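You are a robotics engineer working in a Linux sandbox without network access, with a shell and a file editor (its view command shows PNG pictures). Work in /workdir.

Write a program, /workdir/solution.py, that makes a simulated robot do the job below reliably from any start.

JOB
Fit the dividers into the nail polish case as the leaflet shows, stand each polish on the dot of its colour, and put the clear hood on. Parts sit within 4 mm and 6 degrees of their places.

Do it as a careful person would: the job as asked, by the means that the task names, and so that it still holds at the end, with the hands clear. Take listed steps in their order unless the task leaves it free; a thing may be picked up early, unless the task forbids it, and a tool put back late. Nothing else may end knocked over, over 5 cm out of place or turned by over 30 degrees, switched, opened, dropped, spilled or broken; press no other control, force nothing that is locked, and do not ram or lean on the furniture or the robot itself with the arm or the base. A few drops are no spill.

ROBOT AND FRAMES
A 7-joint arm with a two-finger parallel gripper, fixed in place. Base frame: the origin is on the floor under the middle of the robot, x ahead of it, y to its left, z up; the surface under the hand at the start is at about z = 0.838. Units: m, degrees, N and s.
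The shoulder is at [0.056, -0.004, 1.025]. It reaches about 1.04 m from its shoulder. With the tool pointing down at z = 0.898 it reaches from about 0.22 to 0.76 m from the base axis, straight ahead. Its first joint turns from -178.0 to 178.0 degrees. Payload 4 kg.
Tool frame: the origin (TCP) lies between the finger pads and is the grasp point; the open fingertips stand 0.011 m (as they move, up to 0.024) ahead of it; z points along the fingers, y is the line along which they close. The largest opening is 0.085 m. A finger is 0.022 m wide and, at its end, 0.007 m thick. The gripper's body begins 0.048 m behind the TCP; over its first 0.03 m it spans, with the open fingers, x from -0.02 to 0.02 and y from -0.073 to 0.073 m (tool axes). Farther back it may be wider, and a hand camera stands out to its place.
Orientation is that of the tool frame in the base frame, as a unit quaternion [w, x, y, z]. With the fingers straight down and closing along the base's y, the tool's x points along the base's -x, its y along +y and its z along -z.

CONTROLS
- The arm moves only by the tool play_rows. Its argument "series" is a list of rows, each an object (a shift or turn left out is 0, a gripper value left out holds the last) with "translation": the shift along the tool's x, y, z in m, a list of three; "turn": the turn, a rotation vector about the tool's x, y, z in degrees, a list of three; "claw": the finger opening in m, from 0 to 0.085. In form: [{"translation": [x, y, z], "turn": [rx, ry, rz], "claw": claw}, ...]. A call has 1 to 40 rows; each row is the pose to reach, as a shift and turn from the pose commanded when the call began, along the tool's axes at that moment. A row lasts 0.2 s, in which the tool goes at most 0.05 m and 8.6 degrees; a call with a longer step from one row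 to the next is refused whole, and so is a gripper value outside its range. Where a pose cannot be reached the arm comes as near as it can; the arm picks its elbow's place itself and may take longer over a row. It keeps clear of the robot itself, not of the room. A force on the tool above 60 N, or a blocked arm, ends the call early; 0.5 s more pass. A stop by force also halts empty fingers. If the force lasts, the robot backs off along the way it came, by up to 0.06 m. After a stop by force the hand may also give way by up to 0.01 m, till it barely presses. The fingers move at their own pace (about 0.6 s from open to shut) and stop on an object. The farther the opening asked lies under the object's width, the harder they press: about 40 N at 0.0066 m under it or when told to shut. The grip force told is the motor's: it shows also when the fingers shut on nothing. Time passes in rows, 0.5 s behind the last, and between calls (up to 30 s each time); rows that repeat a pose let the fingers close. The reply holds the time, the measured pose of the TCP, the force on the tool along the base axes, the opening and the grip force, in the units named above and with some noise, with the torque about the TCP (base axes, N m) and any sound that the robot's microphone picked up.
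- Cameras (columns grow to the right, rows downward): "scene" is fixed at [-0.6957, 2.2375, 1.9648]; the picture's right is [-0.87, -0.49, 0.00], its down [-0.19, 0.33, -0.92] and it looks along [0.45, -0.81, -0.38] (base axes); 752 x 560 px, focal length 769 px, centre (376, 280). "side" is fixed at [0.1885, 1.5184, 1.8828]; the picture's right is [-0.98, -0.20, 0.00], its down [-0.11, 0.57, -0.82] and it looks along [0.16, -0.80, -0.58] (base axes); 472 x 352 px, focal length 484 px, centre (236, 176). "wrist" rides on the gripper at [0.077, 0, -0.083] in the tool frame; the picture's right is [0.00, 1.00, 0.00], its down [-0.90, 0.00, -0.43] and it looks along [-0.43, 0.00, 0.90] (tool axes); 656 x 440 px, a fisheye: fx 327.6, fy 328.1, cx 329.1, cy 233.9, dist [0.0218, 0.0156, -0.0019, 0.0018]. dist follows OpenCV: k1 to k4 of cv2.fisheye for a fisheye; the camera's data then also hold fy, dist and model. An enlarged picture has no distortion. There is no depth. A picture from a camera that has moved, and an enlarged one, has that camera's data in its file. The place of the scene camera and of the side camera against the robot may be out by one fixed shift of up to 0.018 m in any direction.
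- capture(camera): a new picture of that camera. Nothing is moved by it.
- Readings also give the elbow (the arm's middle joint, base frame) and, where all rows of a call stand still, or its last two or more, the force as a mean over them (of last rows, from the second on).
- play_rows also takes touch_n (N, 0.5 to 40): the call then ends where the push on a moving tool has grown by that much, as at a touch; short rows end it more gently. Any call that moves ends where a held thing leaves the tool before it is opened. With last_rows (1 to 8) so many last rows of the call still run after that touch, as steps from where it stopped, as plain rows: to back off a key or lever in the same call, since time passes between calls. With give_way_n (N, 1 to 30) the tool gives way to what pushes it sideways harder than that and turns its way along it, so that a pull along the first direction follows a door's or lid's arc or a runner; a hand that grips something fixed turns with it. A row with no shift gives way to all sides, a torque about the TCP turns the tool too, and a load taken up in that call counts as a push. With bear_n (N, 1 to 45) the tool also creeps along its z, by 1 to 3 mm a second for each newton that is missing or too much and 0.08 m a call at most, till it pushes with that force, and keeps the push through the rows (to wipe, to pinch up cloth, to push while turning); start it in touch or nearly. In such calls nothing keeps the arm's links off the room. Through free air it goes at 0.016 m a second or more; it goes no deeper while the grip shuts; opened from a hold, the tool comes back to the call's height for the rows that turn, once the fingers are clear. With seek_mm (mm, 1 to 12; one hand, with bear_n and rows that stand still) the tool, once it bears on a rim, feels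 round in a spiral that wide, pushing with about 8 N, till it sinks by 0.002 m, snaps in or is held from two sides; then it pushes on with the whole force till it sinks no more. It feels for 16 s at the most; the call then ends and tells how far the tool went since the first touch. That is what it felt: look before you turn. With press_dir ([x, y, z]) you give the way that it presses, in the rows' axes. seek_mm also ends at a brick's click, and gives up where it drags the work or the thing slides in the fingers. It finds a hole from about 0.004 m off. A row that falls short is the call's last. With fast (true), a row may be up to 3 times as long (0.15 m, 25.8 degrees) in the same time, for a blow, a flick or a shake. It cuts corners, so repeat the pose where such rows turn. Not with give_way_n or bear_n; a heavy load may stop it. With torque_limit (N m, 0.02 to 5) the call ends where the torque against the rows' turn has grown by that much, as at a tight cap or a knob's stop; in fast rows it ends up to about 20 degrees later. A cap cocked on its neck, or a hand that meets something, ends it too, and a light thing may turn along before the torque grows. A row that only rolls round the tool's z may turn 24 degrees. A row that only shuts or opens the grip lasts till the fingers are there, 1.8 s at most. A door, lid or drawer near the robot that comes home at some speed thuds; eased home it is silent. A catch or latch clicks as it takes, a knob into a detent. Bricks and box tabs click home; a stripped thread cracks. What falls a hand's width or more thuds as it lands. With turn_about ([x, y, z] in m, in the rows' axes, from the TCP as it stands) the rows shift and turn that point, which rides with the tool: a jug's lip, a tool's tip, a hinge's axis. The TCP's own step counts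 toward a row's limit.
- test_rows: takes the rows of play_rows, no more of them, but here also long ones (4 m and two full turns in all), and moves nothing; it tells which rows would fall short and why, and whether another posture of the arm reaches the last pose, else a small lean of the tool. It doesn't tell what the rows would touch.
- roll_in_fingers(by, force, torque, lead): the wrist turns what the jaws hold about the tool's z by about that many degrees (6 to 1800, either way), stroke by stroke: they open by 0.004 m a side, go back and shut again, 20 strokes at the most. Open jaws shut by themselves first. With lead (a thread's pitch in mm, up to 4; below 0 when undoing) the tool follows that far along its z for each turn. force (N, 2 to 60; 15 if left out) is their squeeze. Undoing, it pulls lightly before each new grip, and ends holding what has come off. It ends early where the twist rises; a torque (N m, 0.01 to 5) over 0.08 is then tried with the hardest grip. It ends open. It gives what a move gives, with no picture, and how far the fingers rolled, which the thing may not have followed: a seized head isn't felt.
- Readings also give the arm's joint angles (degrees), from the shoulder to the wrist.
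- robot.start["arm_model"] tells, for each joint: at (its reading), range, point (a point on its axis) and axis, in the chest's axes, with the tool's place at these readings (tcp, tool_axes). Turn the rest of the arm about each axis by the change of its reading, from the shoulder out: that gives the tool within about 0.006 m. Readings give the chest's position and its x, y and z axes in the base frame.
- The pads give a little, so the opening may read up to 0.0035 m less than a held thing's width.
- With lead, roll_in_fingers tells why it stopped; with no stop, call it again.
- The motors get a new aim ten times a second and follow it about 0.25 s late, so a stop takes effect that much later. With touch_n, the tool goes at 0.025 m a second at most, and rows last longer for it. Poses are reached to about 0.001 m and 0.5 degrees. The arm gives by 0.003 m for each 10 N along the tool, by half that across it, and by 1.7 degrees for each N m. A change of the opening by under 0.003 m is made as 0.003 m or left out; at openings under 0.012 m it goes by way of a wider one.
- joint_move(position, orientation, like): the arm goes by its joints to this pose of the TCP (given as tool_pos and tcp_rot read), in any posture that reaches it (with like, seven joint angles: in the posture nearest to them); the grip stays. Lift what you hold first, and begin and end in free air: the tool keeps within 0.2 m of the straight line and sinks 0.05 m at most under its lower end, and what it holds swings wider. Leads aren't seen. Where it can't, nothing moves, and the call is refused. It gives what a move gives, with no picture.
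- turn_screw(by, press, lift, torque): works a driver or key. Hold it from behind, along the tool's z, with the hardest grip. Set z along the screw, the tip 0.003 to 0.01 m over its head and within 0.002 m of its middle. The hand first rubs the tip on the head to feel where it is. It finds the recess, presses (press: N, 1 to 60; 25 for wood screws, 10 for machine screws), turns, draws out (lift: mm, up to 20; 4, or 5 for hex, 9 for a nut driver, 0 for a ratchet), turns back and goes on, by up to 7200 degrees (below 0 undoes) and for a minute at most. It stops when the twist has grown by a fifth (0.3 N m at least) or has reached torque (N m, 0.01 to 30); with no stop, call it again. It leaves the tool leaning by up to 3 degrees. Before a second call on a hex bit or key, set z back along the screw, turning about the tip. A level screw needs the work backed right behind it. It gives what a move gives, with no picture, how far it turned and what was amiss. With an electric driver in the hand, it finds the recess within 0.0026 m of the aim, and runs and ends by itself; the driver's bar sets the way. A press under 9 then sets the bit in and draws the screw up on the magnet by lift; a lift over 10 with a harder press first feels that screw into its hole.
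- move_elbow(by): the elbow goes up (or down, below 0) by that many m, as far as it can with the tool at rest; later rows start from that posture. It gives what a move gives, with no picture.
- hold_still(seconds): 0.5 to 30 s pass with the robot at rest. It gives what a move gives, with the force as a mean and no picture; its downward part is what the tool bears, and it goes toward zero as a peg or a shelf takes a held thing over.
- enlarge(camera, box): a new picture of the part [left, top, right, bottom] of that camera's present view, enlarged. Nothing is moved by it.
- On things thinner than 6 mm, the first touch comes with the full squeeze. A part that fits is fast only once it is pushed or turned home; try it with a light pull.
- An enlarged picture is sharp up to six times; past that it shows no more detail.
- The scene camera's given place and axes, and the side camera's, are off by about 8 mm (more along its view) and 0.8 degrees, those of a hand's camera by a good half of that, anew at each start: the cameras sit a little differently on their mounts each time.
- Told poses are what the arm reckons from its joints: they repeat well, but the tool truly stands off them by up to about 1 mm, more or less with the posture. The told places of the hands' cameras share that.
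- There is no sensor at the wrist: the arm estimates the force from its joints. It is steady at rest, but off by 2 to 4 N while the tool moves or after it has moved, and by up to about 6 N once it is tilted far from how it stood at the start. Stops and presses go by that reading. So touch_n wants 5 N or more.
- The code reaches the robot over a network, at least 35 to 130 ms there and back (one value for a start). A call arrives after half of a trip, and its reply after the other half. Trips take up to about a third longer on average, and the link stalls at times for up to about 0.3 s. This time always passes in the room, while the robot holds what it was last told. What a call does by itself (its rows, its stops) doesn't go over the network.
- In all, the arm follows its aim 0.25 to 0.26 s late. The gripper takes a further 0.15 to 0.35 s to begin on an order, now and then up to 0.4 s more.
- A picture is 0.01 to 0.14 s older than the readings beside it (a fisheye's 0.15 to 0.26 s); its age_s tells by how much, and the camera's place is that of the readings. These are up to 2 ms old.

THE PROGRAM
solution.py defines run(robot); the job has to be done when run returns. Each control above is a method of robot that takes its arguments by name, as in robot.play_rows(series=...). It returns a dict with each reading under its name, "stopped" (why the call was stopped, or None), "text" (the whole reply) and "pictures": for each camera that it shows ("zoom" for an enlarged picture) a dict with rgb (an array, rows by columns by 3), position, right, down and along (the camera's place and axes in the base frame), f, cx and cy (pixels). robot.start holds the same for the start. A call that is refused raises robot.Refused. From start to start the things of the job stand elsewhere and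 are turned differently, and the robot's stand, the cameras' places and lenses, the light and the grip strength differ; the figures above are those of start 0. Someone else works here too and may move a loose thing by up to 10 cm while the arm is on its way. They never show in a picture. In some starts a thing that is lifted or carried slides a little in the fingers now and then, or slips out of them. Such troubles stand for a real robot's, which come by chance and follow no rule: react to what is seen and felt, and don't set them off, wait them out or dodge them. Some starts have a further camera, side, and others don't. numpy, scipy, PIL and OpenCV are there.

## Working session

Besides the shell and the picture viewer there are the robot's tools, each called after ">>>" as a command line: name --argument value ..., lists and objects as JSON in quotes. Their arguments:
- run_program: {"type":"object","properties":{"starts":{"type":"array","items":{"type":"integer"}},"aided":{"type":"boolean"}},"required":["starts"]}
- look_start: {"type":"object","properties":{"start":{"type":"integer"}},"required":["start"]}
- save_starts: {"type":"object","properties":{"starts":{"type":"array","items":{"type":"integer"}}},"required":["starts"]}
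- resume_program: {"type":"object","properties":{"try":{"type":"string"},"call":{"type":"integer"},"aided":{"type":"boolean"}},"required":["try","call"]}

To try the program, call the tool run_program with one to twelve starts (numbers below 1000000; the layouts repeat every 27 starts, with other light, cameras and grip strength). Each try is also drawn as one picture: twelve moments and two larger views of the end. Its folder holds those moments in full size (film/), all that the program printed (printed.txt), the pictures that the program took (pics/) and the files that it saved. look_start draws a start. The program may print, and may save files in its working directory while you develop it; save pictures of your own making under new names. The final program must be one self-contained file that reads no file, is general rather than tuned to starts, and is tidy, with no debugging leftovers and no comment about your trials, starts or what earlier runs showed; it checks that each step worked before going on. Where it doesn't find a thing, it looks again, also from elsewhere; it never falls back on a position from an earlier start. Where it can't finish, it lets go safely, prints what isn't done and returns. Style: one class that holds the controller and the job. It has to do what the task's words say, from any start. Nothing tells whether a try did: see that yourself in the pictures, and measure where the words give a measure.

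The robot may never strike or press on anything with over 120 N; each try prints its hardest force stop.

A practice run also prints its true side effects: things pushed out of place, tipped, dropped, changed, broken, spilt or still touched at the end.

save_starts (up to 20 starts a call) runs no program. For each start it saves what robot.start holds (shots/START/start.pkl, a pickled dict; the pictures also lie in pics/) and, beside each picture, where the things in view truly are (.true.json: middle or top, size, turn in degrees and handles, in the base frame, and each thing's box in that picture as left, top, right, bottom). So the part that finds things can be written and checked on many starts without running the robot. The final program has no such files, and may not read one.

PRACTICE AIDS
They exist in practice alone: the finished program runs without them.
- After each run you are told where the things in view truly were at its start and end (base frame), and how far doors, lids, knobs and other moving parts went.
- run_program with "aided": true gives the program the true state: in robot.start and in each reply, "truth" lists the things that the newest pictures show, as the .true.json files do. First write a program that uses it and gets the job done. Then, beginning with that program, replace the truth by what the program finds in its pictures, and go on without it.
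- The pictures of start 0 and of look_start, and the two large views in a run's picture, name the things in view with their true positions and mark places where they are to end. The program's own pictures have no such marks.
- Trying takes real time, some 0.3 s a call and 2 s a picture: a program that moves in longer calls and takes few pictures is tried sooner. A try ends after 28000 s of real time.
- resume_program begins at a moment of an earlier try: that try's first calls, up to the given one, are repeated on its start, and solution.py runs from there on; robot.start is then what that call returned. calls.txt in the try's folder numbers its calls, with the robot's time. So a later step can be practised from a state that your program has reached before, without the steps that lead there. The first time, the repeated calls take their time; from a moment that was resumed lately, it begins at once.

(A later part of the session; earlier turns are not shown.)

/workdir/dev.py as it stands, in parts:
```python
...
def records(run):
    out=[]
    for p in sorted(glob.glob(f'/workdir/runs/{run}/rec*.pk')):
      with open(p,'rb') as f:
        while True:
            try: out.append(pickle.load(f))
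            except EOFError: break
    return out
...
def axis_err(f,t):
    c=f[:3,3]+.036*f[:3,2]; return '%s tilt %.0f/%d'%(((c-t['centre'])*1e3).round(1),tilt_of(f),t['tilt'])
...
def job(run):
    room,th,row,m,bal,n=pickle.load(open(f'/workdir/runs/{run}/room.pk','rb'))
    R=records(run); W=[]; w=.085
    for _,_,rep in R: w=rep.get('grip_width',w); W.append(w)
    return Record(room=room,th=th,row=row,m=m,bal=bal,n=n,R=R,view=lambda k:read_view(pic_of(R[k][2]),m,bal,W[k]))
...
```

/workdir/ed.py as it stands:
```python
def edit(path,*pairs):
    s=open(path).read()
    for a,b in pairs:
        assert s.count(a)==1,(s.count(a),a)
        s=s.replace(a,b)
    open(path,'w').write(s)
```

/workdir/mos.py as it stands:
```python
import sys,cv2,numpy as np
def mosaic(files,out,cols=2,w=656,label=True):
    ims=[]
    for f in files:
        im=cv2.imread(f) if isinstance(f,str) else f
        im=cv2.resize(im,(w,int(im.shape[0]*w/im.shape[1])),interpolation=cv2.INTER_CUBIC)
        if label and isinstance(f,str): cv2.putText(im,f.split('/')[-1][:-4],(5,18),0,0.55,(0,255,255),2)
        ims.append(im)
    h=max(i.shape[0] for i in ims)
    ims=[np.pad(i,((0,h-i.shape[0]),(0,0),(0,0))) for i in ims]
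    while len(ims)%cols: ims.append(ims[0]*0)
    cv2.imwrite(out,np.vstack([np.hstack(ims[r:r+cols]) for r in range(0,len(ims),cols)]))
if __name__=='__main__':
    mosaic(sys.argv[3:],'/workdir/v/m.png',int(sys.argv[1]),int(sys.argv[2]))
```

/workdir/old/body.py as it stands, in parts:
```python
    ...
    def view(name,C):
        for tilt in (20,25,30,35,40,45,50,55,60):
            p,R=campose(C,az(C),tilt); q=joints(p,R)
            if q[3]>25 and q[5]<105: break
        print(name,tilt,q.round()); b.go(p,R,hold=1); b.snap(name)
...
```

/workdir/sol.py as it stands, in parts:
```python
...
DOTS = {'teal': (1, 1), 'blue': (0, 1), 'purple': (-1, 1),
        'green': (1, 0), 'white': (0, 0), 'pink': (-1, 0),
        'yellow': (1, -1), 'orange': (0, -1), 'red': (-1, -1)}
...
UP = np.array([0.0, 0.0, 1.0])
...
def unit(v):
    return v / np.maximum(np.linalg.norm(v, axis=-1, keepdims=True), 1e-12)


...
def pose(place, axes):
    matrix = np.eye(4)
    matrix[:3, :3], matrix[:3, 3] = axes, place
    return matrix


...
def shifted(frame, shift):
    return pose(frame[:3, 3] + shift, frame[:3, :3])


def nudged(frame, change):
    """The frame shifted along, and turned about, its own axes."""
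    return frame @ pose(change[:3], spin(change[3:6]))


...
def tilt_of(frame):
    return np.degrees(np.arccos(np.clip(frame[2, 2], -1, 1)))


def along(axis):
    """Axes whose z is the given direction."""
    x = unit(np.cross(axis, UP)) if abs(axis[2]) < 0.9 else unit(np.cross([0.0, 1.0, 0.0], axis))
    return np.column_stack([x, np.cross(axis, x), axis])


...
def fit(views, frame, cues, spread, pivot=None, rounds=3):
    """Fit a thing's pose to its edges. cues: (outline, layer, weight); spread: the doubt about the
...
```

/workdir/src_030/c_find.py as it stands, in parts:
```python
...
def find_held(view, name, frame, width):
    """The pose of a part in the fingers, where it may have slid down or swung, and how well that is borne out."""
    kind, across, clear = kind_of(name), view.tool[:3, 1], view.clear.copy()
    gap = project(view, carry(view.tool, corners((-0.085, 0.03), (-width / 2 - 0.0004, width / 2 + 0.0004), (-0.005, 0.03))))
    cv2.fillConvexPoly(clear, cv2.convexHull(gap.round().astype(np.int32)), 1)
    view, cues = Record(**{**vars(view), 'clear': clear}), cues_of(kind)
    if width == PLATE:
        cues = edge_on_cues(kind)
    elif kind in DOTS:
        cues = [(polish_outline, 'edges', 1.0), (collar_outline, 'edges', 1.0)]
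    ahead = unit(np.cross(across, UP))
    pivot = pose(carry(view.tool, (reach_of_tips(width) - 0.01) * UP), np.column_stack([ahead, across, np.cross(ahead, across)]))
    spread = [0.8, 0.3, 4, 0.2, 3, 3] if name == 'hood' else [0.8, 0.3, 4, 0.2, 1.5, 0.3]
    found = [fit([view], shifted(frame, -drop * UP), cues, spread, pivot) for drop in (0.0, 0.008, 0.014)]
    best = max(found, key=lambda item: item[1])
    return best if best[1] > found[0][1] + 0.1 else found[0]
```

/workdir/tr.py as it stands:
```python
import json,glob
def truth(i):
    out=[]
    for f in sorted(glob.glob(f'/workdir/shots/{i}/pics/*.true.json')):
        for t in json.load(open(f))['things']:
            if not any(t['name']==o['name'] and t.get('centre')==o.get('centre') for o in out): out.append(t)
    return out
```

>>> run_program --starts '[182,111,196,197,198,199,200,201]' --aided true

```text
start 182: the program ran to its end; ended at 730 s after 397 calls; force stops 0; side effects: none; picture: runs/035_start182/film.png
truly, at the start (base frame, m): nail polish case middle [0.443, 0.382, 0.861], turned -41.0 degrees; long grey divider middle [0.556, 0.269, 0.863], turned 49.0 degrees; short brown divider middle [0.614, 0.219, 0.863], turned 49.0 degrees; long grey divider middle [0.585, 0.244, 0.863], turned 49.0 degrees; short brown divider middle [0.643, 0.194, 0.863], turned 49.0 degrees; blue nail polish middle [0.14, 0.611, 0.882], turned -43.0 degrees; yellow nail polish middle [0.25, 0.59, 0.882], turned 81.0 degrees; pink nail polish middle [0.408, 0.544, 0.882], turned 143.0 degrees; teal nail polish middle [0.272, 0.489, 0.882], turned -43.0 degrees; red nail polish middle [0.323, 0.632, 0.882], turned 99.0 degrees; white nail polish middle [0.175, 0.575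, 0.882], turned 120.0 degrees; purple nail polish middle [0.347, 0.574, 0.882], turned 125.0 degrees; orange nail polish middle [0.321, 0.44, 0.882], turned 108.0 degrees; green nail polish middle [0.315, 0.528, 0.882], turned 121.0 degrees; clear hood middle [0.718, 0.129, 0.898], turned -41.0 degrees; polish board middle [0.268, 0.572, 0.842], turned -43.0 degrees
truly, at the end (base frame, m): nail polish case middle [0.443, 0.382, 0.861], turned -41.0 degrees; long grey divider middle [0.457, 0.397, 0.867], turned -41.0 degrees; short brown divider middle [0.461, 0.367, 0.867], turned 49.0 degrees; long grey divider middle [0.43, 0.366, 0.867], turned -41.0 degrees; short brown divider middle [0.426, 0.397, 0.867], turned 49.0 degrees; blue nail polish middle [0.47, 0.412, 0.886], turned 81.0 degrees; yellow nail polish middle [0.45, 0.322, 0.886], turned 39.0 degrees; pink nail polish middle [0.408, 0.413, 0.886], turned 56.0 degrees; teal nail polish middle [0.504, 0.381, 0.886], turned -84.0 degrees; red nail polish middle [0.383, 0.384, 0.886], turned -47.0 degrees; white nail polish middle [0.444, 0.381, 0.886], turned 93.0 degrees; purple nail polish middle [0.435, 0.442, 0.886], turned 70.0 degrees; orange nail polish middle [0.419, 0.353, 0.886], turned 97.0 degrees; green nail polish middle [0.478, 0.351, 0.886], turned 95.0 degrees; clear hood middle [0.445, 0.382, 0.902], turned -41.0 degrees; straightener jaw middle [0.651, 0.48, 0.886], turned to 8.0 degrees (shut 0.0, open 8.0)
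truly, parts that move: wax warmer dial turns from 0 (shut) to 180 (open) degrees: 0 at the start, 0 to 0 on the way, 0 at the end; straightener jaw turns from 0 (shut) to 8 (open) degrees: 8 at the start, 8 to 8 on the way, 8 at the end; steamer nozzle turns from 0 (shut) to 30 (open) degrees: -0 at the start, -0 to -0 on the way, -0 at the end; make-up mirror head turns from 0 (shut) to 25 (open) degrees: 0 at the start, 0 to 0 on the way, 0 at the end
The case is assembled.

start 111: the program ran to its end; ended at 1521 s after 802 calls; force stops 0; side effects: none; picture: runs/035_start111/film.png
truly, at the start (base frame, m): nail polish case middle [0.367, 0.434, 0.861], turned -43.0 degrees; long grey divider middle [0.437, 0.309, 0.863], turned 50.0 degrees; short brown divider middle [0.496, 0.261, 0.863], turned 50.0 degrees; long grey divider middle [0.466, 0.285, 0.863], turned 50.0 degrees; short brown divider middle [0.525, 0.237, 0.863], turned 50.0 degrees; blue nail polish middle [0.068, 0.683, 0.882], turned 59.0 degrees; yellow nail polish middle [0.153, 0.494, 0.852], turned 137.0 degrees; pink nail polish middle [0.129, 0.76, 0.882], turned 47.0 degrees; teal nail polish middle [0.355, 0.598, 0.882], turned 67.0 degrees; red nail polish middle [0.26, 0.496, 0.882], turned 137.0 degrees; white nail polish middle [0.202, 0.641, 0.882], turned 35.0 degrees; purple nail polish middle [0.151, 0.703, 0.882], turned 165.0 degrees; orange nail polish middle [0.235, 0.688, 0.882], turned 56.0 degrees; green nail polish middle [0.312, 0.637, 0.882], turned 6.0 degrees; clear hood middle [0.602, 0.173, 0.898], turned -40.0 degrees; divider board middle [0.542, 0.223, 0.848], turned -40.0 degrees
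truly, at the end (base frame, m): nail polish case middle [0.367, 0.434, 0.861], turned -43.0 degrees; long grey divider middle [0.381, 0.449, 0.867], turned 136.0 degrees; short brown divider middle [0.384, 0.418, 0.867], turned 47.0 degrees; long grey divider middle [0.353, 0.42, 0.867], turned 136.0 degrees; short brown divider middle [0.351, 0.45, 0.867], turned 47.0 degrees; blue nail polish middle [0.395, 0.463, 0.886], turned -165.0 degrees; yellow nail polish middle [0.374, 0.374, 0.886], turned -170.0 degrees; pink nail polish middle [0.334, 0.465, 0.886], turned -56.0 degrees; teal nail polish middle [0.429, 0.433, 0.886], turned -8.0 degrees; red nail polish middle [0.306, 0.438, 0.886], turned 108.0 degrees; white nail polish middle [0.367, 0.435, 0.886], turned 5.0 degrees; purple nail polish middle [0.362, 0.495, 0.886], turned 136.0 degrees; orange nail polish middle [0.339, 0.405, 0.886], turned 26.0 degrees; green nail polish middle [0.401, 0.403, 0.886], turned -38.0 degrees; clear hood middle [0.369, 0.434, 0.902], turned -43.0 degrees; straightener jaw middle [0.58, 0.551, 0.886], turned to 8.0 degrees (shut 0.0, open 8.0)
truly, parts that move: wax warmer dial turns from 0 (shut) to 180 (open) degrees: 0 at the start, 0 to 0 on the way, 0 at the end; straightener jaw turns from 0 (shut) to 8 (open) degrees: 8 at the start, 8 to 8 on the way, 8 at the end; steamer nozzle turns from 0 (shut) to 30 (open) degrees: -0 at the start, -0 to -0 on the way, -0 at the end; make-up mirror head turns from 0 (shut) to 25 (open) degrees: 0 at the start, 0 to 0 on the way, 0 at the end; facial steamer power button slides from 0 (shut) to 2 (open) mm: -0 at the start, -0 to -0 on the way, -0 at the end; nail drawer slides from 0 (shut) to 360 (open) mm: 0 at the start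, 0 to 0 on the way, 0 at the end; hair drawer slides from 0 (shut) to 360 (open) mm: 0 at the start, 0 to 0 on the way, 0 at the end
Trouble: there is no place for the hood part
Trouble: there is no place for the hood part
Trouble: the pink part is not where it should be
Trouble: the orange part is not where it should be
Trouble: the fingers missed the hood part
The case is assembled.

start 196: the program ran to its end; ended at 1185 s after 646 calls; force stops 0; side effects: none; picture: runs/035_start196/film.png
truly, at the start (base frame, m): nail polish case middle [0.541, 0.05, 0.861], turned -92.0 degrees; long grey divider middle [0.604, -0.132, 0.863], turned 3.0 degrees; short brown divider middle [0.608, -0.208, 0.863], turned 3.0 degrees; long grey divider middle [0.606, -0.17, 0.863], turned 3.0 degrees; short brown divider middle [0.61, -0.245, 0.863], turned 3.0 degrees; blue nail polish middle [0.407, 0.308, 0.852], turned -95.0 degrees; yellow nail polish middle [0.478, 0.187, 0.882], turned -74.0 degrees; pink nail polish middle [0.53, 0.335, 0.882], turned -55.0 degrees; teal nail polish middle [0.472, 0.358, 0.882], turned 79.0 degrees; red nail polish middle [0.628, 0.193, 0.882], turned -136.0 degrees; white nail polish middle [0.515, 0.251, 0.882], turned -65.0 degrees; purple nail polish middle [0.57, 0.259, 0.882], turned -52.0 degrees; orange nail polish middle [0.618, 0.351, 0.882], turned -1.0 degrees; green nail polish middle [0.624, 0.284, 0.882], turned -112.0 degrees; clear hood middle [0.615, -0.345, 0.898], turned -87.0 degrees; wax warmer dial middle [0.665, 0.26, 0.878], turned to 0.0 degrees (shut 0.0, open 180.0)
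truly, at the end (base frame, m): nail polish case middle [0.541, 0.05, 0.861], turned -92.0 degrees; long grey divider middle [0.561, 0.049, 0.867], turned 88.0 degrees; short brown divider middle [0.541, 0.027, 0.867], turned -2.0 degrees; long grey divider middle [0.521, 0.051, 0.867], turned 88.0 degrees; short brown divider middle [0.542, 0.073, 0.867], turned -2.0 degrees; blue nail polish middle [0.58, 0.05, 0.886], turned 90.0 degrees; yellow nail polish middle [0.498, 0.004, 0.886], turned 137.0 degrees; pink nail polish middle [0.542, 0.097, 0.886], turned -87.0 degrees; teal nail polish middle [0.58, 0.002, 0.886], turned -59.0 degrees; red nail polish middle [0.502, 0.097, 0.886], turned 63.0 degrees; white nail polish middle [0.542, 0.051, 0.886], turned -82.0 degrees; purple nail polish middle [0.583, 0.096, 0.886], turned -54.0 degrees; orange nail polish middle [0.5, 0.05, 0.886], turned 168.0 degrees; green nail polish middle [0.54, 0.004, 0.886], turned 111.0 degrees; clear hood middle [0.543, 0.05, 0.902], turned -92.0 degrees; straightener jaw middle [0.75, -0.021, 0.886], turned to 8.0 degrees (shut 0.0, open 8.0)
truly, parts that move: wax warmer dial turns from 0 (shut) to 180 (open) degrees: 0 at the start, 0 to 0 on the way, 0 at the end; straightener jaw turns from 0 (shut) to 8 (open) degrees: 8 at the start, 8 to 8 on the way, 8 at the end; steamer nozzle turns from 0 (shut) to 30 (open) degrees: -0 at the start, -0 to -0 on the way, -0 at the end; make-up mirror head turns from 0 (shut) to 25 (open) degrees: 0 at the start, 0 to 0 on the way, 0 at the end; hair straightener switch slides from 0 (shut) to 10 (open) mm: 0 at the start, 0 to 0 on the way, 0 at the end; nail drawer slides from 0 (shut) to 360 (open) mm: 0 at the start, 0 to 0 on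 the way, 0 at the end
Trouble: the grey 2 part slipped out of the fingers
Trouble: the teal part slipped out of the fingers
Trouble: the yellow part slipped out of the fingers
Trouble: the orange part slipped out of the fingers
Trouble: the red part slipped out of the fingers
The case is assembled.

start 197: the program ran to its end; ended at 1833 s after 977 calls; force stops 0; side effects: none; picture: runs/035_start197/film.png
truly, at the start (base frame, m): nail polish case middle [0.584, -0.093, 0.861], turned -95.0 degrees; long grey divider middle [0.528, -0.227, 0.863], turned 4.0 degrees; short brown divider middle [0.533, -0.303, 0.863], turned 4.0 degrees; long grey divider middle [0.531, -0.265, 0.863], turned 4.0 degrees; short brown divider middle [0.536, -0.341, 0.863], turned 4.0 degrees; blue nail polish middle [0.634, 0.097, 0.882], turned -160.0 degrees; yellow nail polish middle [0.589, 0.166, 0.882], turned -91.0 degrees; pink nail polish middle [0.644, 0.196, 0.882], turned -62.0 degrees; teal nail polish middle [0.703, 0.079, 0.88], turned 174.0 degrees; red nail polish middle [0.462, 0.214, 0.852], turned 86.0 degrees; white nail polish middle [0.611, 0.259, 0.882], turned -45.0 degrees; purple nail polish middle [0.527, 0.08, 0.882], turned 11.0 degrees; orange nail polish middle [0.61, 0.035, 0.882], turned -90.0 degrees; green nail polish middle [0.464, 0.293, 0.852], turned -91.0 degrees; clear hood middle [0.542, -0.441, 0.898], turned -86.0 degrees; polish board middle [0.605, 0.155, 0.842], turned -90.0 degrees
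truly, at the end (base frame, m): nail polish case middle [0.584, -0.093, 0.861], turned -95.0 degrees; long grey divider middle [0.604, -0.095, 0.867], turned -95.0 degrees; short brown divider middle [0.583, -0.116, 0.867], turned -5.0 degrees; long grey divider middle [0.564, -0.092, 0.867], turned -95.0 degrees; short brown divider middle [0.587, -0.07, 0.867], turned 176.0 degrees; blue nail polish middle [0.625, -0.097, 0.886], turned 64.0 degrees; yellow nail polish middle [0.542, -0.134, 0.886], turned -125.0 degrees; pink nail polish middle [0.588, -0.046, 0.886], turned -96.0 degrees; teal nail polish middle [0.621, -0.142, 0.886], turned -140.0 degrees; red nail polish middle [0.548, -0.045, 0.886], turned -82.0 degrees; white nail polish middle [0.584, -0.092, 0.886], turned -5.0 degrees; purple nail polish middle [0.629, -0.05, 0.886], turned -10.0 degrees; orange nail polish middle [0.545, -0.091, 0.886], turned 175.0 degrees; green nail polish middle [0.581, -0.141, 0.886], turned 143.0 degrees; clear hood middle [0.585, -0.093, 0.902], turned -95.0 degrees; straightener jaw middle [0.8, -0.171, 0.886], turned to 8.0 degrees (shut 0.0, open 8.0)
truly, parts that move: wax warmer dial turns from 0 (shut) to 180 (open) degrees: 0 at the start, 0 to 0 on the way, 0 at the end; straightener jaw turns from 0 (shut) to 8 (open) degrees: 8 at the start, 8 to 8 on the way, 8 at the end; steamer nozzle turns from 0 (shut) to 30 (open) degrees: -0 at the start, -0 to -0 on the way, -0 at the end; make-up mirror head turns from 0 (shut) to 25 (open) degrees: 0 at the start, 0 to 0 on the way, 0 at the end; hair drawer slides from 0 (shut) to 360 (open) mm: 0 at the start, 0 to 0 on the way, 0 at the end; facial steamer power button slides from 0 (shut) to 2 (open)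 mm: -0 at the start, -0 to -0 on the way, -0 at the end; nail drawer slides from 0 (shut) to 360 (open) mm: 0 at the start, 0 to 0 on the way, 0 at the end
Trouble: the brown 2 part slipped out of the fingers
Trouble: the brown 2 part is not in sight
Trouble: the brown 2 part is not in sight
Trouble: the brown 2 part is not in sight
Trouble: the teal part slipped out of the fingers
Trouble: the blue part slipped out of the fingers
Trouble: the orange part slipped out of the fingers
Trouble: the pink part slipped out of the fingers
Trouble: there is no place for the pink part
The case is assembled.

start 198: the program ran to its end; ended at 1320 s after 734 calls; force stops 0; side effects: np yellow broken; picture: runs/035_start198/film.png
truly, at the start (base frame, m): nail polish case middle [0.498, 0.01, 0.861], turned -91.0 degrees; long grey divider middle [0.481, -0.121, 0.863], turned -1.0 degrees; short brown divider middle [0.479, -0.197, 0.863], turned -1.0 degrees; long grey divider middle [0.48, -0.159, 0.863], turned -1.0 degrees; short brown divider middle [0.478, -0.235, 0.863], turned -1.0 degrees; blue nail polish middle [0.49, 0.373, 0.882], turned -87.0 degrees; yellow nail polish middle [0.407, 0.314, 0.852], turned -88.0 degrees; pink nail polish middle [0.521, 0.286, 0.882], turned 109.0 degrees; teal nail polish middle [0.511, 0.136, 0.882], turned -165.0 degrees; red nail polish middle [0.588, 0.268, 0.882], turned 165.0 degrees; white nail polish middle [0.553, 0.377, 0.882], turned -87.0 degrees; purple nail polish middle [0.516, 0.206, 0.882], turned -11.0 degrees; orange nail polish middle [0.628, 0.212, 0.882], turned 60.0 degrees; green nail polish middle [0.6, 0.369, 0.882], turned 177.0 degrees; clear hood middle [0.476,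 -0.335, 0.898], turned -91.0 degrees; divider board middle [0.478, -0.257, 0.848], turned -91.0 degrees
truly, at the end (base frame, m): nail polish case middle [0.498, 0.009, 0.861], turned -91.0 degrees; long grey divider middle [0.519, 0.008, 0.867], turned 89.0 degrees; short brown divider middle [0.498, -0.014, 0.867], turned -1.0 degrees; long grey divider middle [0.479, 0.009, 0.867], turned 89.0 degrees; short brown divider middle [0.499, 0.032, 0.867], turned -1.0 degrees; blue nail polish middle [0.539, 0.008, 0.886], turned -156.0 degrees; yellow nail polish middle [7.41, -63.521, -59.987], turned -56.0 degrees; pink nail polish middle [0.5, 0.055, 0.886], turned 77.0 degrees; teal nail polish middle [0.537, -0.037, 0.886], turned -176.0 degrees; red nail polish middle [0.588, 0.268, 0.882], turned 165.0 degrees; white nail polish middle [0.498, 0.009, 0.886], turned -44.0 degrees; purple nail polish middle [0.54, 0.054, 0.886], turned -44.0 degrees; orange nail polish middle [0.628, 0.212, 0.882], turned 60.0 degrees; green nail polish middle [0.498, -0.038, 0.886], turned -17.0 degrees; clear hood middle [0.309, -0.338, 0.89], turned -91.0 degrees; perfume bottle middle [0.864, -0.135, 1.288], turned -88.0 degrees
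truly, parts that move: wax warmer dial turns from 0 (shut) to 180 (open) degrees: 0 at the start, 0 to 0 on the way, 0 at the end; straightener jaw turns from 0 (shut) to 8 (open) degrees: 8 at the start, 8 to 8 on the way, 8 at the end; steamer nozzle turns from 0 (shut) to 30 (open) degrees: -0 at the start, -0 to -0 on the way, -0 at the end; make-up mirror head turns from 0 (shut) to 25 (open) degrees: 0 at the start, 0 to 0 on the way, 0 at the end; hair straightener switch slides from 0 (shut) to 10 (open) mm: 0 at the start, 0 to 0 on the way, 0 at the end; nail drawer slides from 0 (shut) to 360 (open) mm: 0 at the start, 0 to 0 on the way, 0 at the end; facial steamer power button slides from 0 (shut) to 2 (open) mm: -0 at the start, -0 to -0 on the way, -0 at the end
Trouble: the grey 2 part slipped out of the fingers
Trouble: the blue part slipped out of the fingers
Trouble: the green part slipped out of the fingers
Trouble: the yellow part is not in sight
Trouble: the yellow part is not in sight
Trouble: the yellow part is not in sight
Trouble: the yellow part is not in sight
Trouble: the yellow part is not in sight
Not done: yellow, orange, red, hood

start 199: the program ran to its end; ended at 2044 s after 1086 calls; force stops 0; side effects: np white was dropped, not set down; np teal was dropped, not set down; np orange was dropped, not set down; picture: runs/035_start199/film.png
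truly, at the start (base frame, m): nail polish case middle [0.459, 0.389, 0.861], turned -45.0 degrees; long grey divider middle [0.564, 0.276, 0.863], turned 32.0 degrees; short brown divider middle [0.604, 0.211, 0.863], turned 32.0 degrees; long grey divider middle [0.584, 0.244, 0.863], turned 32.0 degrees; short brown divider middle [0.624, 0.179, 0.863], turned 32.0 degrees; blue nail polish middle [0.316, 0.637, 0.882], turned -54.0 degrees; yellow nail polish middle [0.215, 0.545, 0.882], turned -134.0 degrees; pink nail polish middle [0.226, 0.719, 0.882], turned -16.0 degrees; teal nail polish middle [0.391, 0.554, 0.882], turned 77.0 degrees; red nail polish middle [0.351, 0.439, 0.882], turned 75.0 degrees; white nail polish middle [0.277, 0.526, 0.882], turned 102.0 degrees; purple nail polish middle [0.262, 0.6, 0.882], turned 18.0 degrees; orange nail polish middle [0.371, 0.492, 0.882], turned -45.0 degrees; green nail polish middle [0.322, 0.559, 0.882], turned 142.0 degrees; clear hood middle [0.677, 0.094, 0.898], turned -58.0 degrees; polish board middle [0.283, 0.573, 0.842], turned -45.0 degrees
truly, at the end (base frame, m): nail polish case middle [0.459, 0.389, 0.861], turned -45.0 degrees; long grey divider middle [0.474, 0.403, 0.867], turned -45.0 degrees; short brown divider middle [0.476, 0.372, 0.867], turned 45.0 degrees; long grey divider middle [0.445, 0.375, 0.867], turned -45.0 degrees; short brown divider middle [0.443, 0.405, 0.867], turned 45.0 degrees; blue nail polish middle [0.488, 0.418, 0.886], turned -129.0 degrees; yellow nail polish middle [0.464, 0.328, 0.886], turned -160.0 degrees; pink nail polish middle [0.426, 0.422, 0.886], turned -94.0 degrees; teal nail polish middle [0.52, 0.385, 0.886], turned -115.0 degrees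; red nail polish middle [0.398, 0.393, 0.886], turned 61.0 degrees; white nail polish middle [0.46, 0.389, 0.886], turned -143.0 degrees; purple nail polish middle [0.456, 0.447, 0.886], turned -52.0 degrees; orange nail polish middle [0.431, 0.361, 0.886], turned 40.0 degrees; green nail polish middle [0.492, 0.357, 0.886], turned 112.0 degrees; clear hood middle [0.459, 0.389, 0.902], turned -46.0 degrees; straightener jaw middle [0.651, 0.48, 0.886], turned to 8.0 degrees (shut 0.0, open 8.0)
truly, parts that move: wax warmer dial turns from 0 (shut) to 180 (open) degrees: 0 at the start, 0 to 0 on the way, 0 at the end; straightener jaw turns from 0 (shut) to 8 (open) degrees: 8 at the start, 8 to 8 on the way, 8 at the end; steamer nozzle turns from 0 (shut) to 30 (open) degrees: -0 at the start, -0 to -0 on the way, -0 at the end; make-up mirror head turns from 0 (shut) to 25 (open) degrees: 0 at the start, 0 to 0 on the way, 0 at the end; nail drawer slides from 0 (shut) to 360 (open) mm: 0 at the start, 0 to 0 on the way, 0 at the end; facial steamer power button slides from 0 (shut) to 2 (open) mm: -0 at the start, -0 to -0 on the way, -0 at the end
Trouble: the grey 2 part slipped out of the fingers
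Trouble: the grey 2 part slipped out of the fingers
Trouble: the teal part slipped out of the fingers
Trouble: the blue part slipped out of the fingers
Trouble: the white part slipped out of the fingers
Trouble: the pink part slipped out of the fingers
Trouble: the pink part is not in sight
Trouble: the yellow part slipped out of the fingers
Trouble: the orange part slipped out of the fingers
The case is assembled.

start 200: the program ran to its end; ended at 1311 s after 710 calls; force stops 0; side effects: none; picture: runs/035_start200/film.png
truly, at the start (base frame, m): nail polish case middle [0.389, 0.46, 0.861], turned -45.0 degrees; long grey divider middle [0.478, 0.329, 0.863], turned 51.0 degrees; short brown divider middle [0.536, 0.281, 0.863], turned 51.0 degrees; long grey divider middle [0.507, 0.305, 0.863], turned 51.0 degrees; short brown divider middle [0.566, 0.257, 0.863], turned 51.0 degrees; blue nail polish middle [0.003, 0.647, 0.852], turned 132.0 degrees; yellow nail polish middle [0.242, 0.525, 0.882], turned 40.0 degrees; pink nail polish middle [0.149, 0.596, 0.882], turned -141.0 degrees; teal nail polish middle [0.116, 0.652, 0.882], turned -57.0 degrees; red nail polish middle [0.255, 0.586, 0.882], turned -129.0 degrees; white nail polish middle [0.281, 0.641, 0.882], turned -115.0 degrees; purple nail polish middle [0.257, 0.696, 0.882], turned 131.0 degrees; orange nail polish middle [0.329, 0.576, 0.882], turned -135.0 degrees; green nail polish middle [0.151, 0.728, 0.882], turned 165.0 degrees; clear hood middle [0.643, 0.193, 0.898], turned -39.0 degrees; divider board middle [0.583, 0.243, 0.848], turned -39.0 degrees
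truly, at the end (base frame, m): nail polish case middle [0.389, 0.46, 0.861], turned -45.0 degrees; long grey divider middle [0.404, 0.474, 0.867], turned 135.0 degrees; short brown divider middle [0.406, 0.444, 0.867], turned 45.0 degrees; long grey divider middle [0.375, 0.445, 0.867], turned 135.0 degrees; short brown divider middle [0.373, 0.476, 0.867], turned -135.0 degrees; blue nail polish middle [0.417, 0.489, 0.886], turned -69.0 degrees; yellow nail polish middle [0.393, 0.4, 0.886], turned 14.0 degrees; pink nail polish middle [0.355, 0.493, 0.886], turned -171.0 degrees; teal nail polish middle [0.449, 0.456, 0.886], turned -72.0 degrees; red nail polish middle [0.329, 0.464, 0.886], turned -118.0 degrees; white nail polish middle [0.389, 0.46, 0.886], turned 51.0 degrees; purple nail polish middle [0.384, 0.52, 0.886], turned 102.0 degrees; orange nail polish middle [0.36, 0.433, 0.886], turned 34.0 degrees; green nail polish middle [0.421, 0.428, 0.886], turned 141.0 degrees; clear hood middle [0.389, 0.461, 0.902], turned -45.0 degrees; straightener jaw middle [0.58, 0.551, 0.886], turned to 8.0 degrees (shut 0.0, open 8.0)
truly, parts that move: wax warmer dial turns from 0 (shut) to 180 (open) degrees: 0 at the start, 0 to 0 on the way, 0 at the end; straightener jaw turns from 0 (shut) to 8 (open) degrees: 8 at the start, 8 to 8 on the way, 8 at the end; steamer nozzle turns from 0 (shut) to 30 (open) degrees: -0 at the start, -0 to -0 on the way, -0 at the end; make-up mirror head turns from 0 (shut) to 25 (open) degrees: 0 at the start, 0 to 0 on the way, 0 at the end; nail drawer slides from 0 (shut) to 360 (open) mm: 0 at the start, 0 to 0 on the way, 0 at the end; facial steamer power button slides from 0 (shut) to 2 (open) mm: -0 at the start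, -0 to -0 on the way, -0 at the end
Trouble: the brown 2 part slipped out of the fingers
Trouble: the fingers missed the brown 2 part
Trouble: the white part slipped out of the fingers
Trouble: the pink part slipped out of the fingers
Trouble: the orange part slipped out of the fingers
Trouble: the red part slipped out of the fingers
The case is assembled.

start 201: the program ran to its end; ended at 1321 s after 745 calls; force stops 0; side effects: none; picture: runs/035_start201/film.png
truly, at the start (base frame, m): nail polish case middle [0.524, -0.012, 0.861], turned -91.0 degrees; long grey divider middle [0.61, -0.182, 0.863], turned 4.0 degrees; short brown divider middle [0.616, -0.258, 0.863], turned 4.0 degrees; long grey divider middle [0.613, -0.22, 0.863], turned 4.0 degrees; short brown divider middle [0.619, -0.295, 0.863], turned 4.0 degrees; blue nail polish middle [0.629, 0.184, 0.882], turned -161.0 degrees; yellow nail polish middle [0.491, 0.388, 0.882], turned -118.0 degrees; pink nail polish middle [0.636, 0.262, 0.882], turned 38.0 degrees; teal nail polish middle [0.536, 0.289, 0.882], turned 9.0 degrees; red nail polish middle [0.562, 0.153, 0.882], turned 30.0 degrees; white nail polish middle [0.564, 0.345, 0.882], turned -120.0 degrees; purple nail polish middle [0.559, 0.209, 0.882], turned 99.0 degrees; orange nail polish middle [0.398, 0.209, 0.852], turned -91.0 degrees; green nail polish middle [0.615, 0.345, 0.882], turned -90.0 degrees; clear hood middle [0.626, -0.395, 0.898], turned -86.0 degrees; polish board middle [0.555, 0.255, 0.842], turned -90.0 degrees
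truly, at the end (base frame, m): nail polish case middle [0.524, -0.012, 0.861], turned -91.0 degrees; long grey divider middle [0.545, -0.012, 0.867], turned -91.0 degrees; short brown divider middle [0.525, 0.012, 0.867], turned -1.0 degrees; long grey divider middle [0.504, -0.011, 0.867], turned -91.0 degrees; short brown divider middle [0.525, -0.034, 0.867], turned -1.0 degrees; blue nail polish middle [0.565, -0.011, 0.886], turned -27.0 degrees; yellow nail polish middle [0.485, -0.057, 0.886], turned -44.0 degrees; pink nail polish middle [0.525, 0.034, 0.886], turned 15.0 degrees; teal nail polish middle [0.564, -0.058, 0.886], turned -22.0 degrees; red nail polish middle [0.485, 0.035, 0.886], turned 14.0 degrees; white nail polish middle [0.525, -0.012, 0.886], turned -141.0 degrees; purple nail polish middle [0.565, 0.034, 0.886], turned 110.0 degrees; orange nail polish middle [0.485, -0.012, 0.886], turned -3.0 degrees; green nail polish middle [0.524, -0.057, 0.886], turned -121.0 degrees; clear hood middle [0.526, -0.012, 0.902], turned -91.0 degrees; straightener jaw middle [0.75, -0.071, 0.886], turned to 8.0 degrees (shut 0.0, open 8.0)
truly, parts that move: wax warmer dial turns from 0 (shut) to 180 (open) degrees: 0 at the start, 0 to 0 on the way, 0 at the end; straightener jaw turns from 0 (shut) to 8 (open) degrees: 8 at the start, 8 to 8 on the way, 8 at the end; steamer nozzle turns from 0 (shut) to 30 (open) degrees: -0 at the start, -0 to -0 on the way, -0 at the end; make-up mirror head turns from 0 (shut) to 25 (open) degrees: 0 at the start, 0 to 0 on the way, 0 at the end; hair straightener switch slides from 0 (shut) to 10 (open) mm: 0 at the start, 0 to 0 on the way, 0 at the end; nail drawer slides from 0 (shut) to 360 (open) mm: 0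 at the start, 0 to 0 on the way, 0 at the end; facial steamer power button slides from 0 (shut) to 2 (open) mm: -0 at the start, -0 to -0 on the way, -0 at the end
Trouble: the brown 2 part slipped out of the fingers
Trouble: the purple part slipped out of the fingers
Trouble: the green part slipped out of the fingers
Trouble: the white part slipped out of the fingers
Trouble: the pink part slipped out of the fingers
Trouble: the fingers missed the hood part
The case is assembled.
```

```bash
cd /workdir && export OMP_NUM_THREADS=1; grep -E 'FUSE|LOST|TROUBLE' runs/035_start199/log.txt | cut -c1-150; echo; grep -E 'FUSE|LOST|TROUBLE' runs/035_start198/log.txt | cut -c1-120 | head -12; cat > t94.py <<'E'
from dev import *
run=sys.argv[1]; R=records(run); last=None
for k,(n,kw,r) in enumerate(R):
    for t in r.get('truth',[]):
        if sys.argv[2] in t['name']:
            c=np.array(t['centre'])
            if last is None or np.linalg.norm(c-last)>.004: print(k,n,c,t['yaw'],t.get('tilt')); last=c
E
python3 t94.py 035_start198 yellow | head; python3 t94.py 035_start198 green | head -5
```

```text
[87] FUSE grey 2 14
[90] LOST grey 2 [526.3 310.7 958.8] yaw -3.6 tilt [0.  0.3] None
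[90] TROUBLE the grey 2 part slipped out of the fingers 
[150] LOST grey 2 [ 605.   154.7 1013.4] yaw -20.0 tilt [ 0.2 -0. ] stopped in row 9: the held thing left the tool; the commanded pose is now the meas
[150] TROUBLE the grey 2 part slipped out of the fingers 
[321] FUSE teal 19
[324] LOST teal [ 344.4  387.1 1038.1] yaw 86.8 tilt [-3.6 -0.4] None
[324] TROUBLE the teal part slipped out of the fingers 
[396] FUSE blue 15
[399] LOST blue [ 348.8  503.  1037. ] yaw 70.2 tilt [-13.4   4.5] None
[399] TROUBLE the blue part slipped out of the fingers 
[610] LOST white [ 394.3  390.8 1051.7] yaw 135.8 tilt [-7.3 45.2] stopped in row 18: the held thing left the tool; the commanded pose is now the meas
[610] TROUBLE the white part slipped out of the fingers 
[746] FUSE pink 10
[748] LOST pink [ 231.6  713.1 1007.9] yaw -45.1 tilt [-20.1 -20.3] None
[748] TROUBLE the pink part slipped out of the fingers 
[820] TROUBLE the pink part is not in sight 
[902] LOST yellow [215.3 545.  990.1] yaw 75.1 tilt [-0.   0.3] stopped in row 4: the held thing left the tool; the commanded pose is now the measured
[902] TROUBLE the yellow part slipped out of the fingers 
[965] FUSE orange 15
[968] LOST orange [ 431.9  360.7 1037.9] yaw 45.2 tilt [ 0.  -0.1] None
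[968] TROUBLE the orange part slipped out of the fingers 

[91] FUSE grey 2 11
[94] LOST grey 2 [ 484.2 -133.1  957.3] yaw 12.5 tilt [ 1.7 -0. ] None
[94] TROUBLE the grey 2 part slipped out of the fingers 
[266] FUSE blue 17
[269] LOST blue [ 446.5  283.7 1008.4] yaw 106.5 tilt [-0.2 -0. ] None
[269] TROUBLE the blue part slipped out of the fingers 
[387] FUSE green 17
[390] LOST green [ 551.5  113.6 1037.9] yaw -34.8 tilt [-4.3 -7.4] None
[390] TROUBLE the green part slipped out of the fingers 
[509] TROUBLE the yellow part is not in sight 
[562] TROUBLE the yellow part is not in sight 
[620] TROUBLE the yellow part is not in sight 
0 start [0.407 0.314 0.852] -88.0 91
269 play_rows [0.367 0.451 0.853] 109.0 91
270 capture [0.357 0.479 0.853] -69.0 91
271 play_rows [0.239 0.727 0.853] -58.0 91
272 play_rows [  7.41  -63.521 -59.987] -56.0 69
0 start [0.6   0.369 0.882] 177.0 0
388 play_rows [0.599 0.369 0.903] 177.0 1
389 play_rows [0.6   0.369 0.972] 177.0 1
390 play_rows [0.552 0.148 0.861] 170.0 91
460 play_rows [0.552 0.148 0.881] 170.0 91
```

```bash
cd /workdir && export OMP_NUM_THREADS=1 && grep -E 'teal|white|orange|lowered' runs/035_start199/log.txt | grep -v candidate | awk '/FUSE teal/{f=1} f' | sed 's/ d\[[^]]*\] r\[[^]]*\]//; s/array//g; s/  */ /g' | cut -c1-130 | head -60; for c in teal white orange; do python3 t94.py 035_start199 $c | head -14; done; grep -h -i -E 'thud' runs/035_start19[89]/calls.txt | head -3; cat runs/0{25,26,21}*/printed.txt | grep -i 'side eff' | sort | uniq -c | head
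```

```text
[321] FUSE teal 19
[324] LOST teal [ 344.4 387.1 1038.1] yaw 86.8 tilt [-3.6 -0.4] None
[324] TROUBLE the teal part slipped out of the fingers 
[371] PLAN teal seat m20.5 e2.04 w16 lean 25>65 q7 94>-22 [0. 0. 0.09]
[373] again teal 0.6124 0.6487 [318.1 374.5 852.7] yaw 173.4 tilt [56.9 -6.6]
[381] in hand teal 0.7727 [520.6 385.6 938.7] yaw -105.0 tilt [ 0.4 -0.2]
[385] lowered 0.0012
[390] again teal 0.6805 0.6479 [521.1 386.3 850. ] yaw -44.9 tilt [ 0. -0.]
[390] SEAT teal 1.1411
[439] again teal 0.5975 0.6751 [520.5 385.9 850. ] yaw -44.9 tilt [ 0. -0.]
[439] SEAT teal 0.5101
[459] lowered 0.0011
[476] lowered -0.0017
[494] lowered 0.0022
[512] lowered -0.0004
[517] PLAN white seat m20.6 e1.90 w16 lean 25>65 q7 81>24 [0. 0. 0.09]
[519] again white 0.4578 0.9049 [267.2 499. 852.7] yaw -171.7 tilt [56.7 8.3]
[526] in hand white 0.5122 [460.3 389.5 939.6] yaw -179.6 tilt [0.2 0. ]
[530] lowered 0.036
[533] in hand white 0.5079 [459.1 389.1 939.7] yaw 179.9 tilt [-0.2 0.3]
[541] in hand white 0.5265 [459.4 389.9 939.2] yaw 179.9 tilt [0.1 0.2]
[544] lowered 0.0354
[547] in hand white 0.5402 [459.2 388.7 939.7] yaw -179.7 tilt [-0.6 0.1]
[555] in hand white 0.5197 [459.2 389.9 940.6] yaw 180.0 tilt [0.2 0.2]
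[558] lowered 0.0362
[561] in hand white 0.5501 [458.8 388.9 939.3] yaw -179.6 tilt [-0.2 0.2]
[569] in hand white 0.5601 [459.1 390. 939.8] yaw 179.8 tilt [0.3 0.1]
[572] lowered 0.0358
[575] in hand white 0.4957 [459.5 389.2 939.5] yaw -179.9 tilt [-0.3 0. ]
[583] in hand white 0.5479 [459.5 390.2 940.3] yaw 180.0 tilt [0.2 0.1]
[586] lowered 0.0352
[589] in hand white 0.5274 [458.6 389.5 940. ] yaw 180.0 tilt [-0.4 0. ]
[597] in hand white 0.5456 [459.3 390.4 939.5] yaw -179.9 tilt [0.2 0.1]
[600] lowered 0.0344
[603] in hand white 0.5295 [458.9 388.5 939.9] yaw -179.8 tilt [-0.4 0.2]
[610] LOST white [ 394.3 390.8 1051.7] yaw 135.8 tilt [-7.3 45.2] stopped in row 18: the held thing left the tool; the commanded p
[610] TROUBLE the white part slipped out of the fingers 
[652] again teal 0.6313 0.7183 [520.7 385.9 850. ] yaw -44.9 tilt [ 0. -0.]
[652] SEAT teal 0.7763
[688] stray white [(0.13, ([0.014, 0.718, 0.873])), (0.33, ([0.401, 0.426, 0.909])), (0.09, ([ 0.429, -0.015, 0.871]))]
[694] near white [0.412 0.426 0.896] 0.1456 [406.7 426.2 917.2] yaw -11.4 tilt [ 8.3 13.3]
[700] near white [0.394 0.391 1.052] 0.2495 [404.7 425.9 913.8] yaw 175.5 tilt [ 4.1 27. ]
[706] near white [0.46 0.389 0.85 ] 0.2846 [403. 426.2 909.6] yaw 14.6 tilt [ 3.5 33.1]
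[706] PLAN white [303.6 313.8 852.7] yaw -128.8 tilt [35.9 44.6] m12.8 e2.03 w29 lean 19>35 q7 134>40 [0. 0. 0.09]
[708] again white 0.6519 0.4573 [402.7 426.7 910.2] yaw -97.1 tilt [ 5.4 34. ]
[715] in hand white 0.6603 [302.9 313.5 942.5] yaw -132.5 tilt [36.1 44.5]
[718] lowered 0.0002
[722] again white 0.4663 0.6835 [302.7 312.7 852.7] yaw -128.9 tilt [36. 44.6]
[722] PLAN white seat m20.2 e1.96 w16 lean 40>50 q7 -35>-132 [0. 0. 0.09]
[725] again white 0.5165 0.9293 [303. 313. 852.7] yaw -129.4 tilt [36.4 44.3]
[732] in hand white 0.7606 [459.2 389.1 941.4] yaw -0.1 tilt [0. 0.1]
[736] lowered 0.0023
[741] again white 0.5581 0.4665 [460. 389.2 850. ] yaw -44.9 tilt [ 0. -0.]
[741] SEAT white 0.3066
[790] again teal 0.6255 0.7255 [520.3 385.8 850. ] yaw -45.0 tilt [ 0. -0.]
[790] SEAT teal 0.8341
[790] again white 0.6853 0.3916 [459.5 389.7 850. ] yaw -45.0 tilt [ 0. -0.]
[790] SEAT white 0.5773
[860] again teal 0.5866 0.7003 [520.6 385.6 850. ] yaw -45.0 tilt [ 0. -0.]
[860] SEAT teal 0.769
0 start [0.391 0.554 0.882] 77.0 0
322 play_rows [0.391 0.554 0.902] 77.0 0
323 play_rows [0.391 0.554 0.972] 77.0 0
324 play_rows [0.313 0.339 0.853] -8.0 91
377 play_rows [0.313 0.338 0.873] -8.0 91
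378 play_rows [0.313 0.338 0.943] -8.0 91
379 play_rows [0.484 0.374 0.965] -97.0 29
380 play_rows [0.52  0.386 0.974] -115.0 1
383 play_rows [0.52  0.386 0.969] -115.0 1
384 play_rows [0.519 0.386 0.925] -115.0 1
385 play_rows [0.519 0.386 0.886] -115.0 0
0 start [0.277 0.526 0.882] 102.0 0
399 play_rows [0.273 0.467 0.858] -149.0 111
523 play_rows [0.272 0.466 0.878] -148.0 111
524 play_rows [0.272 0.466 0.948] -148.0 111
525 play_rows [0.456 0.389 0.972] -139.0 21
528 play_rows [0.454 0.389 0.966] -139.0 21
529 play_rows [0.455 0.39  0.923] -139.0 21
530 play_rows [0.455 0.39  0.919] -139.0 20
531 play_rows [0.455 0.389 0.973] -139.0 21
534 play_rows [0.458 0.239 1.141] 143.0 107
535 play_rows [0.455 0.228 1.15 ] 138.0 106
537 play_rows [0.299 0.401 1.15 ] 168.0 106
540 play_rows [0.455 0.39  0.972] -139.0 20
542 play_rows [0.456 0.389 0.967] -139.0 20
0 start [0.371 0.492 0.882] -45.0 0
966 play_rows [0.371 0.492 0.902] -45.0 1
967 play_rows [0.371 0.492 0.972] -45.0 0
968 play_rows [0.311 0.264 0.853] -41.0 98
970 play_rows [0.315 0.263 0.853] -46.0 91
1014 play_rows [0.315 0.263 0.873] -47.0 91
1015 play_rows [0.315 0.263 0.943] -47.0 91
1016 play_rows [0.345 0.271 0.943] 46.0 91
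1018 play_rows [0.346 0.271 0.925] 46.0 91
1019 play_rows [0.345 0.271 0.868] 46.0 91
1020 play_rows [0.346 0.27  0.853] 46.0 91
1030 play_rows [0.344 0.27  0.873] 46.0 91
1031 play_rows [0.344 0.27  0.942] 45.0 90
1032 play_rows [0.431 0.361 0.976] 40.0 1
```

```bash
cd /workdir && export OMP_NUM_THREADS=1; grep -h LOST runs/035_*/log.txt | grep -vE 'grey|brown' | sed 's/\[ */[/g; s/  */ /g' | awk '{printf "%s:%s ",$3,$6}'; echo; awk '/LOST blue/{f=1} f' runs/035_start199/log.txt | grep -E 'candidate|inspected' | grep -A1 white | head -6 | cut -c1-120; cat > t95.py <<'E'
from dev import *
import re
def parse(l):
    m=re.search(r'\[\s*([-\d.]+)\s+([-\d.]+)\s+([-\d.]+)\s*\] yaw (\S+) tilt \[\s*([-\d.]+)\s+([-\d.]+)\s*\]\s*$',l); v=list(map(float,m.groups()))
    a,b=np.radians(v[4:6]); z=np.array([b,-a,np.sqrt(max(0,1-a*a-b*b))]); return pose(np.array(v[:3])/1e3,along(unit(z)))
if __name__=='__main__':
  for run in sys.argv[1:]:
    J=job(run)
    for l in open(f'runs/{run}/log.txt'):
        m=re.match(r'\[(\d+)\] in hand (\w+) (\S+)',l)
        if not m or m.group(2) not in DOTS: continue
        k,name=int(m.group(1)),m.group(2); f=parse(l); v=J.view(k); w=0.016 if J.R[k-1][2]['grip_width']<.02 else .0296
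        if tilt_of(f)>20: continue
        t=[t for t in J.R[k][2]['truth'] if name in t['name']][0]
        g,s=find_held(v,name,f,w)
        if t['tilt']>3 or tilt_of(g)>3 or s<.5: print(run[-3:],k,name,w,'was',m.group(3),'now %.2f'%s,axis_err(g,t))
E
cat > e1.py <<'E'
from ed import edit
edit('src/c_find.py',('''    found = [fit([view], shifted(frame, -drop * UP), cues, spread, pivot) for drop in (0.0, 0.008, 0.014)]
''','''    found = [fit([view], shifted(frame, -drop * UP), cues, spread, pivot) for drop in (0.0, 0.008, 0.014)]
    for swing in np.radians([-20, -10, 10, 20] if kind in DOTS else []):
        found.append(fit([view], nudged(pivot, [0, 0, 0, 0, swing, 0]) @ np.linalg.inv(pivot) @ frame, cues, [4, 0.3, 4, 0.2, 3, 0.3], pivot))
'''))
E
python3 e1.py; time python3 t95.py 035_start199 035_start197 035_start111
```

```text
teal:1008.1] yellow:1010.2] orange:1009.9] red:1010.7] teal:991.5] blue:1037.8] orange:1007.7] pink:1038.3] blue:1008.4] green:1037.9] teal:1038.1] blue:1037. white:1051.7] pink:1007.9] yellow:990.1] orange:1037.9] white:1037.3] pink:1008.8] orange:1009.5] red:1012.4] purple:1038.4] green:1007.7] white:1010. pink:1009.3] 
[439] candidate white 0.1702 [269.1 479.4 845.1] yaw -0.3 tilt [-4.4  4.2]
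[445]   inspected 0.4239 [268.5 499.7 856. ] yaw -173.2 tilt [56.9  6.8]
--
[652] candidate white 0.1189 [953.9 122.5 855. ] yaw -130.9 tilt [37.5 43.3]
[658]   inspected 0.014 [936.8 112.5 842.4] yaw 0.0 tilt [-0.  0.]
[658] candidate white 0.1084 [ 85.5 280.2 855.8] yaw 32.9 tilt [-48.1 -31.1]
199 526 white 0.016 was 0.5122 now 0.83 [ 0.1  0.3 -0. ] tilt 22/21
199 533 white 0.016 was 0.5079 now 0.83 [-1.   0.1  1.1] tilt 22/21
199 541 white 0.016 was 0.5265 now 0.80 [-0.9 -0.3  0.6] tilt 22/20
199 547 white 0.016 was 0.5402 now 0.82 [-0.6 -0.1  0.2] tilt 22/20
199 555 white 0.016 was 0.5197 now 0.82 [-1.3 -0.3  1. ] tilt 22/20
199 561 white 0.016 was 0.5501 now 0.83 [-0.2 -0.2  0.8] tilt 22/20
199 569 white 0.016 was 0.5601 now 0.82 [-0.9 -0.3  0.3] tilt 22/20
199 575 white 0.016 was 0.4957 now 0.81 [-1.4  0.3  0.9] tilt 21/20
199 583 white 0.016 was 0.5479 now 0.78 [-0.4  0.   0.8] tilt 22/20
199 589 white 0.016 was 0.5274 now 0.81 [-1.4 -0.3  0.5] tilt 21/20
199 597 white 0.016 was 0.5456 now 0.79 [-0.2  0.2  0.1] tilt 21/20
199 603 white 0.016 was 0.5295 now 0.77 [-1.3 -0.2  0.5] tilt 21/20
199 886 pink 0.016 was 0.773 now 0.91 [ 0.6 -0.1  0.7] tilt 6/4
197 680 blue 0.016 was 0.6484 now 0.80 [ 2.2 -5.7  1.7] tilt 10/1
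real	0m6.742s
user	0m6.023s
sys	0m0.682s
```

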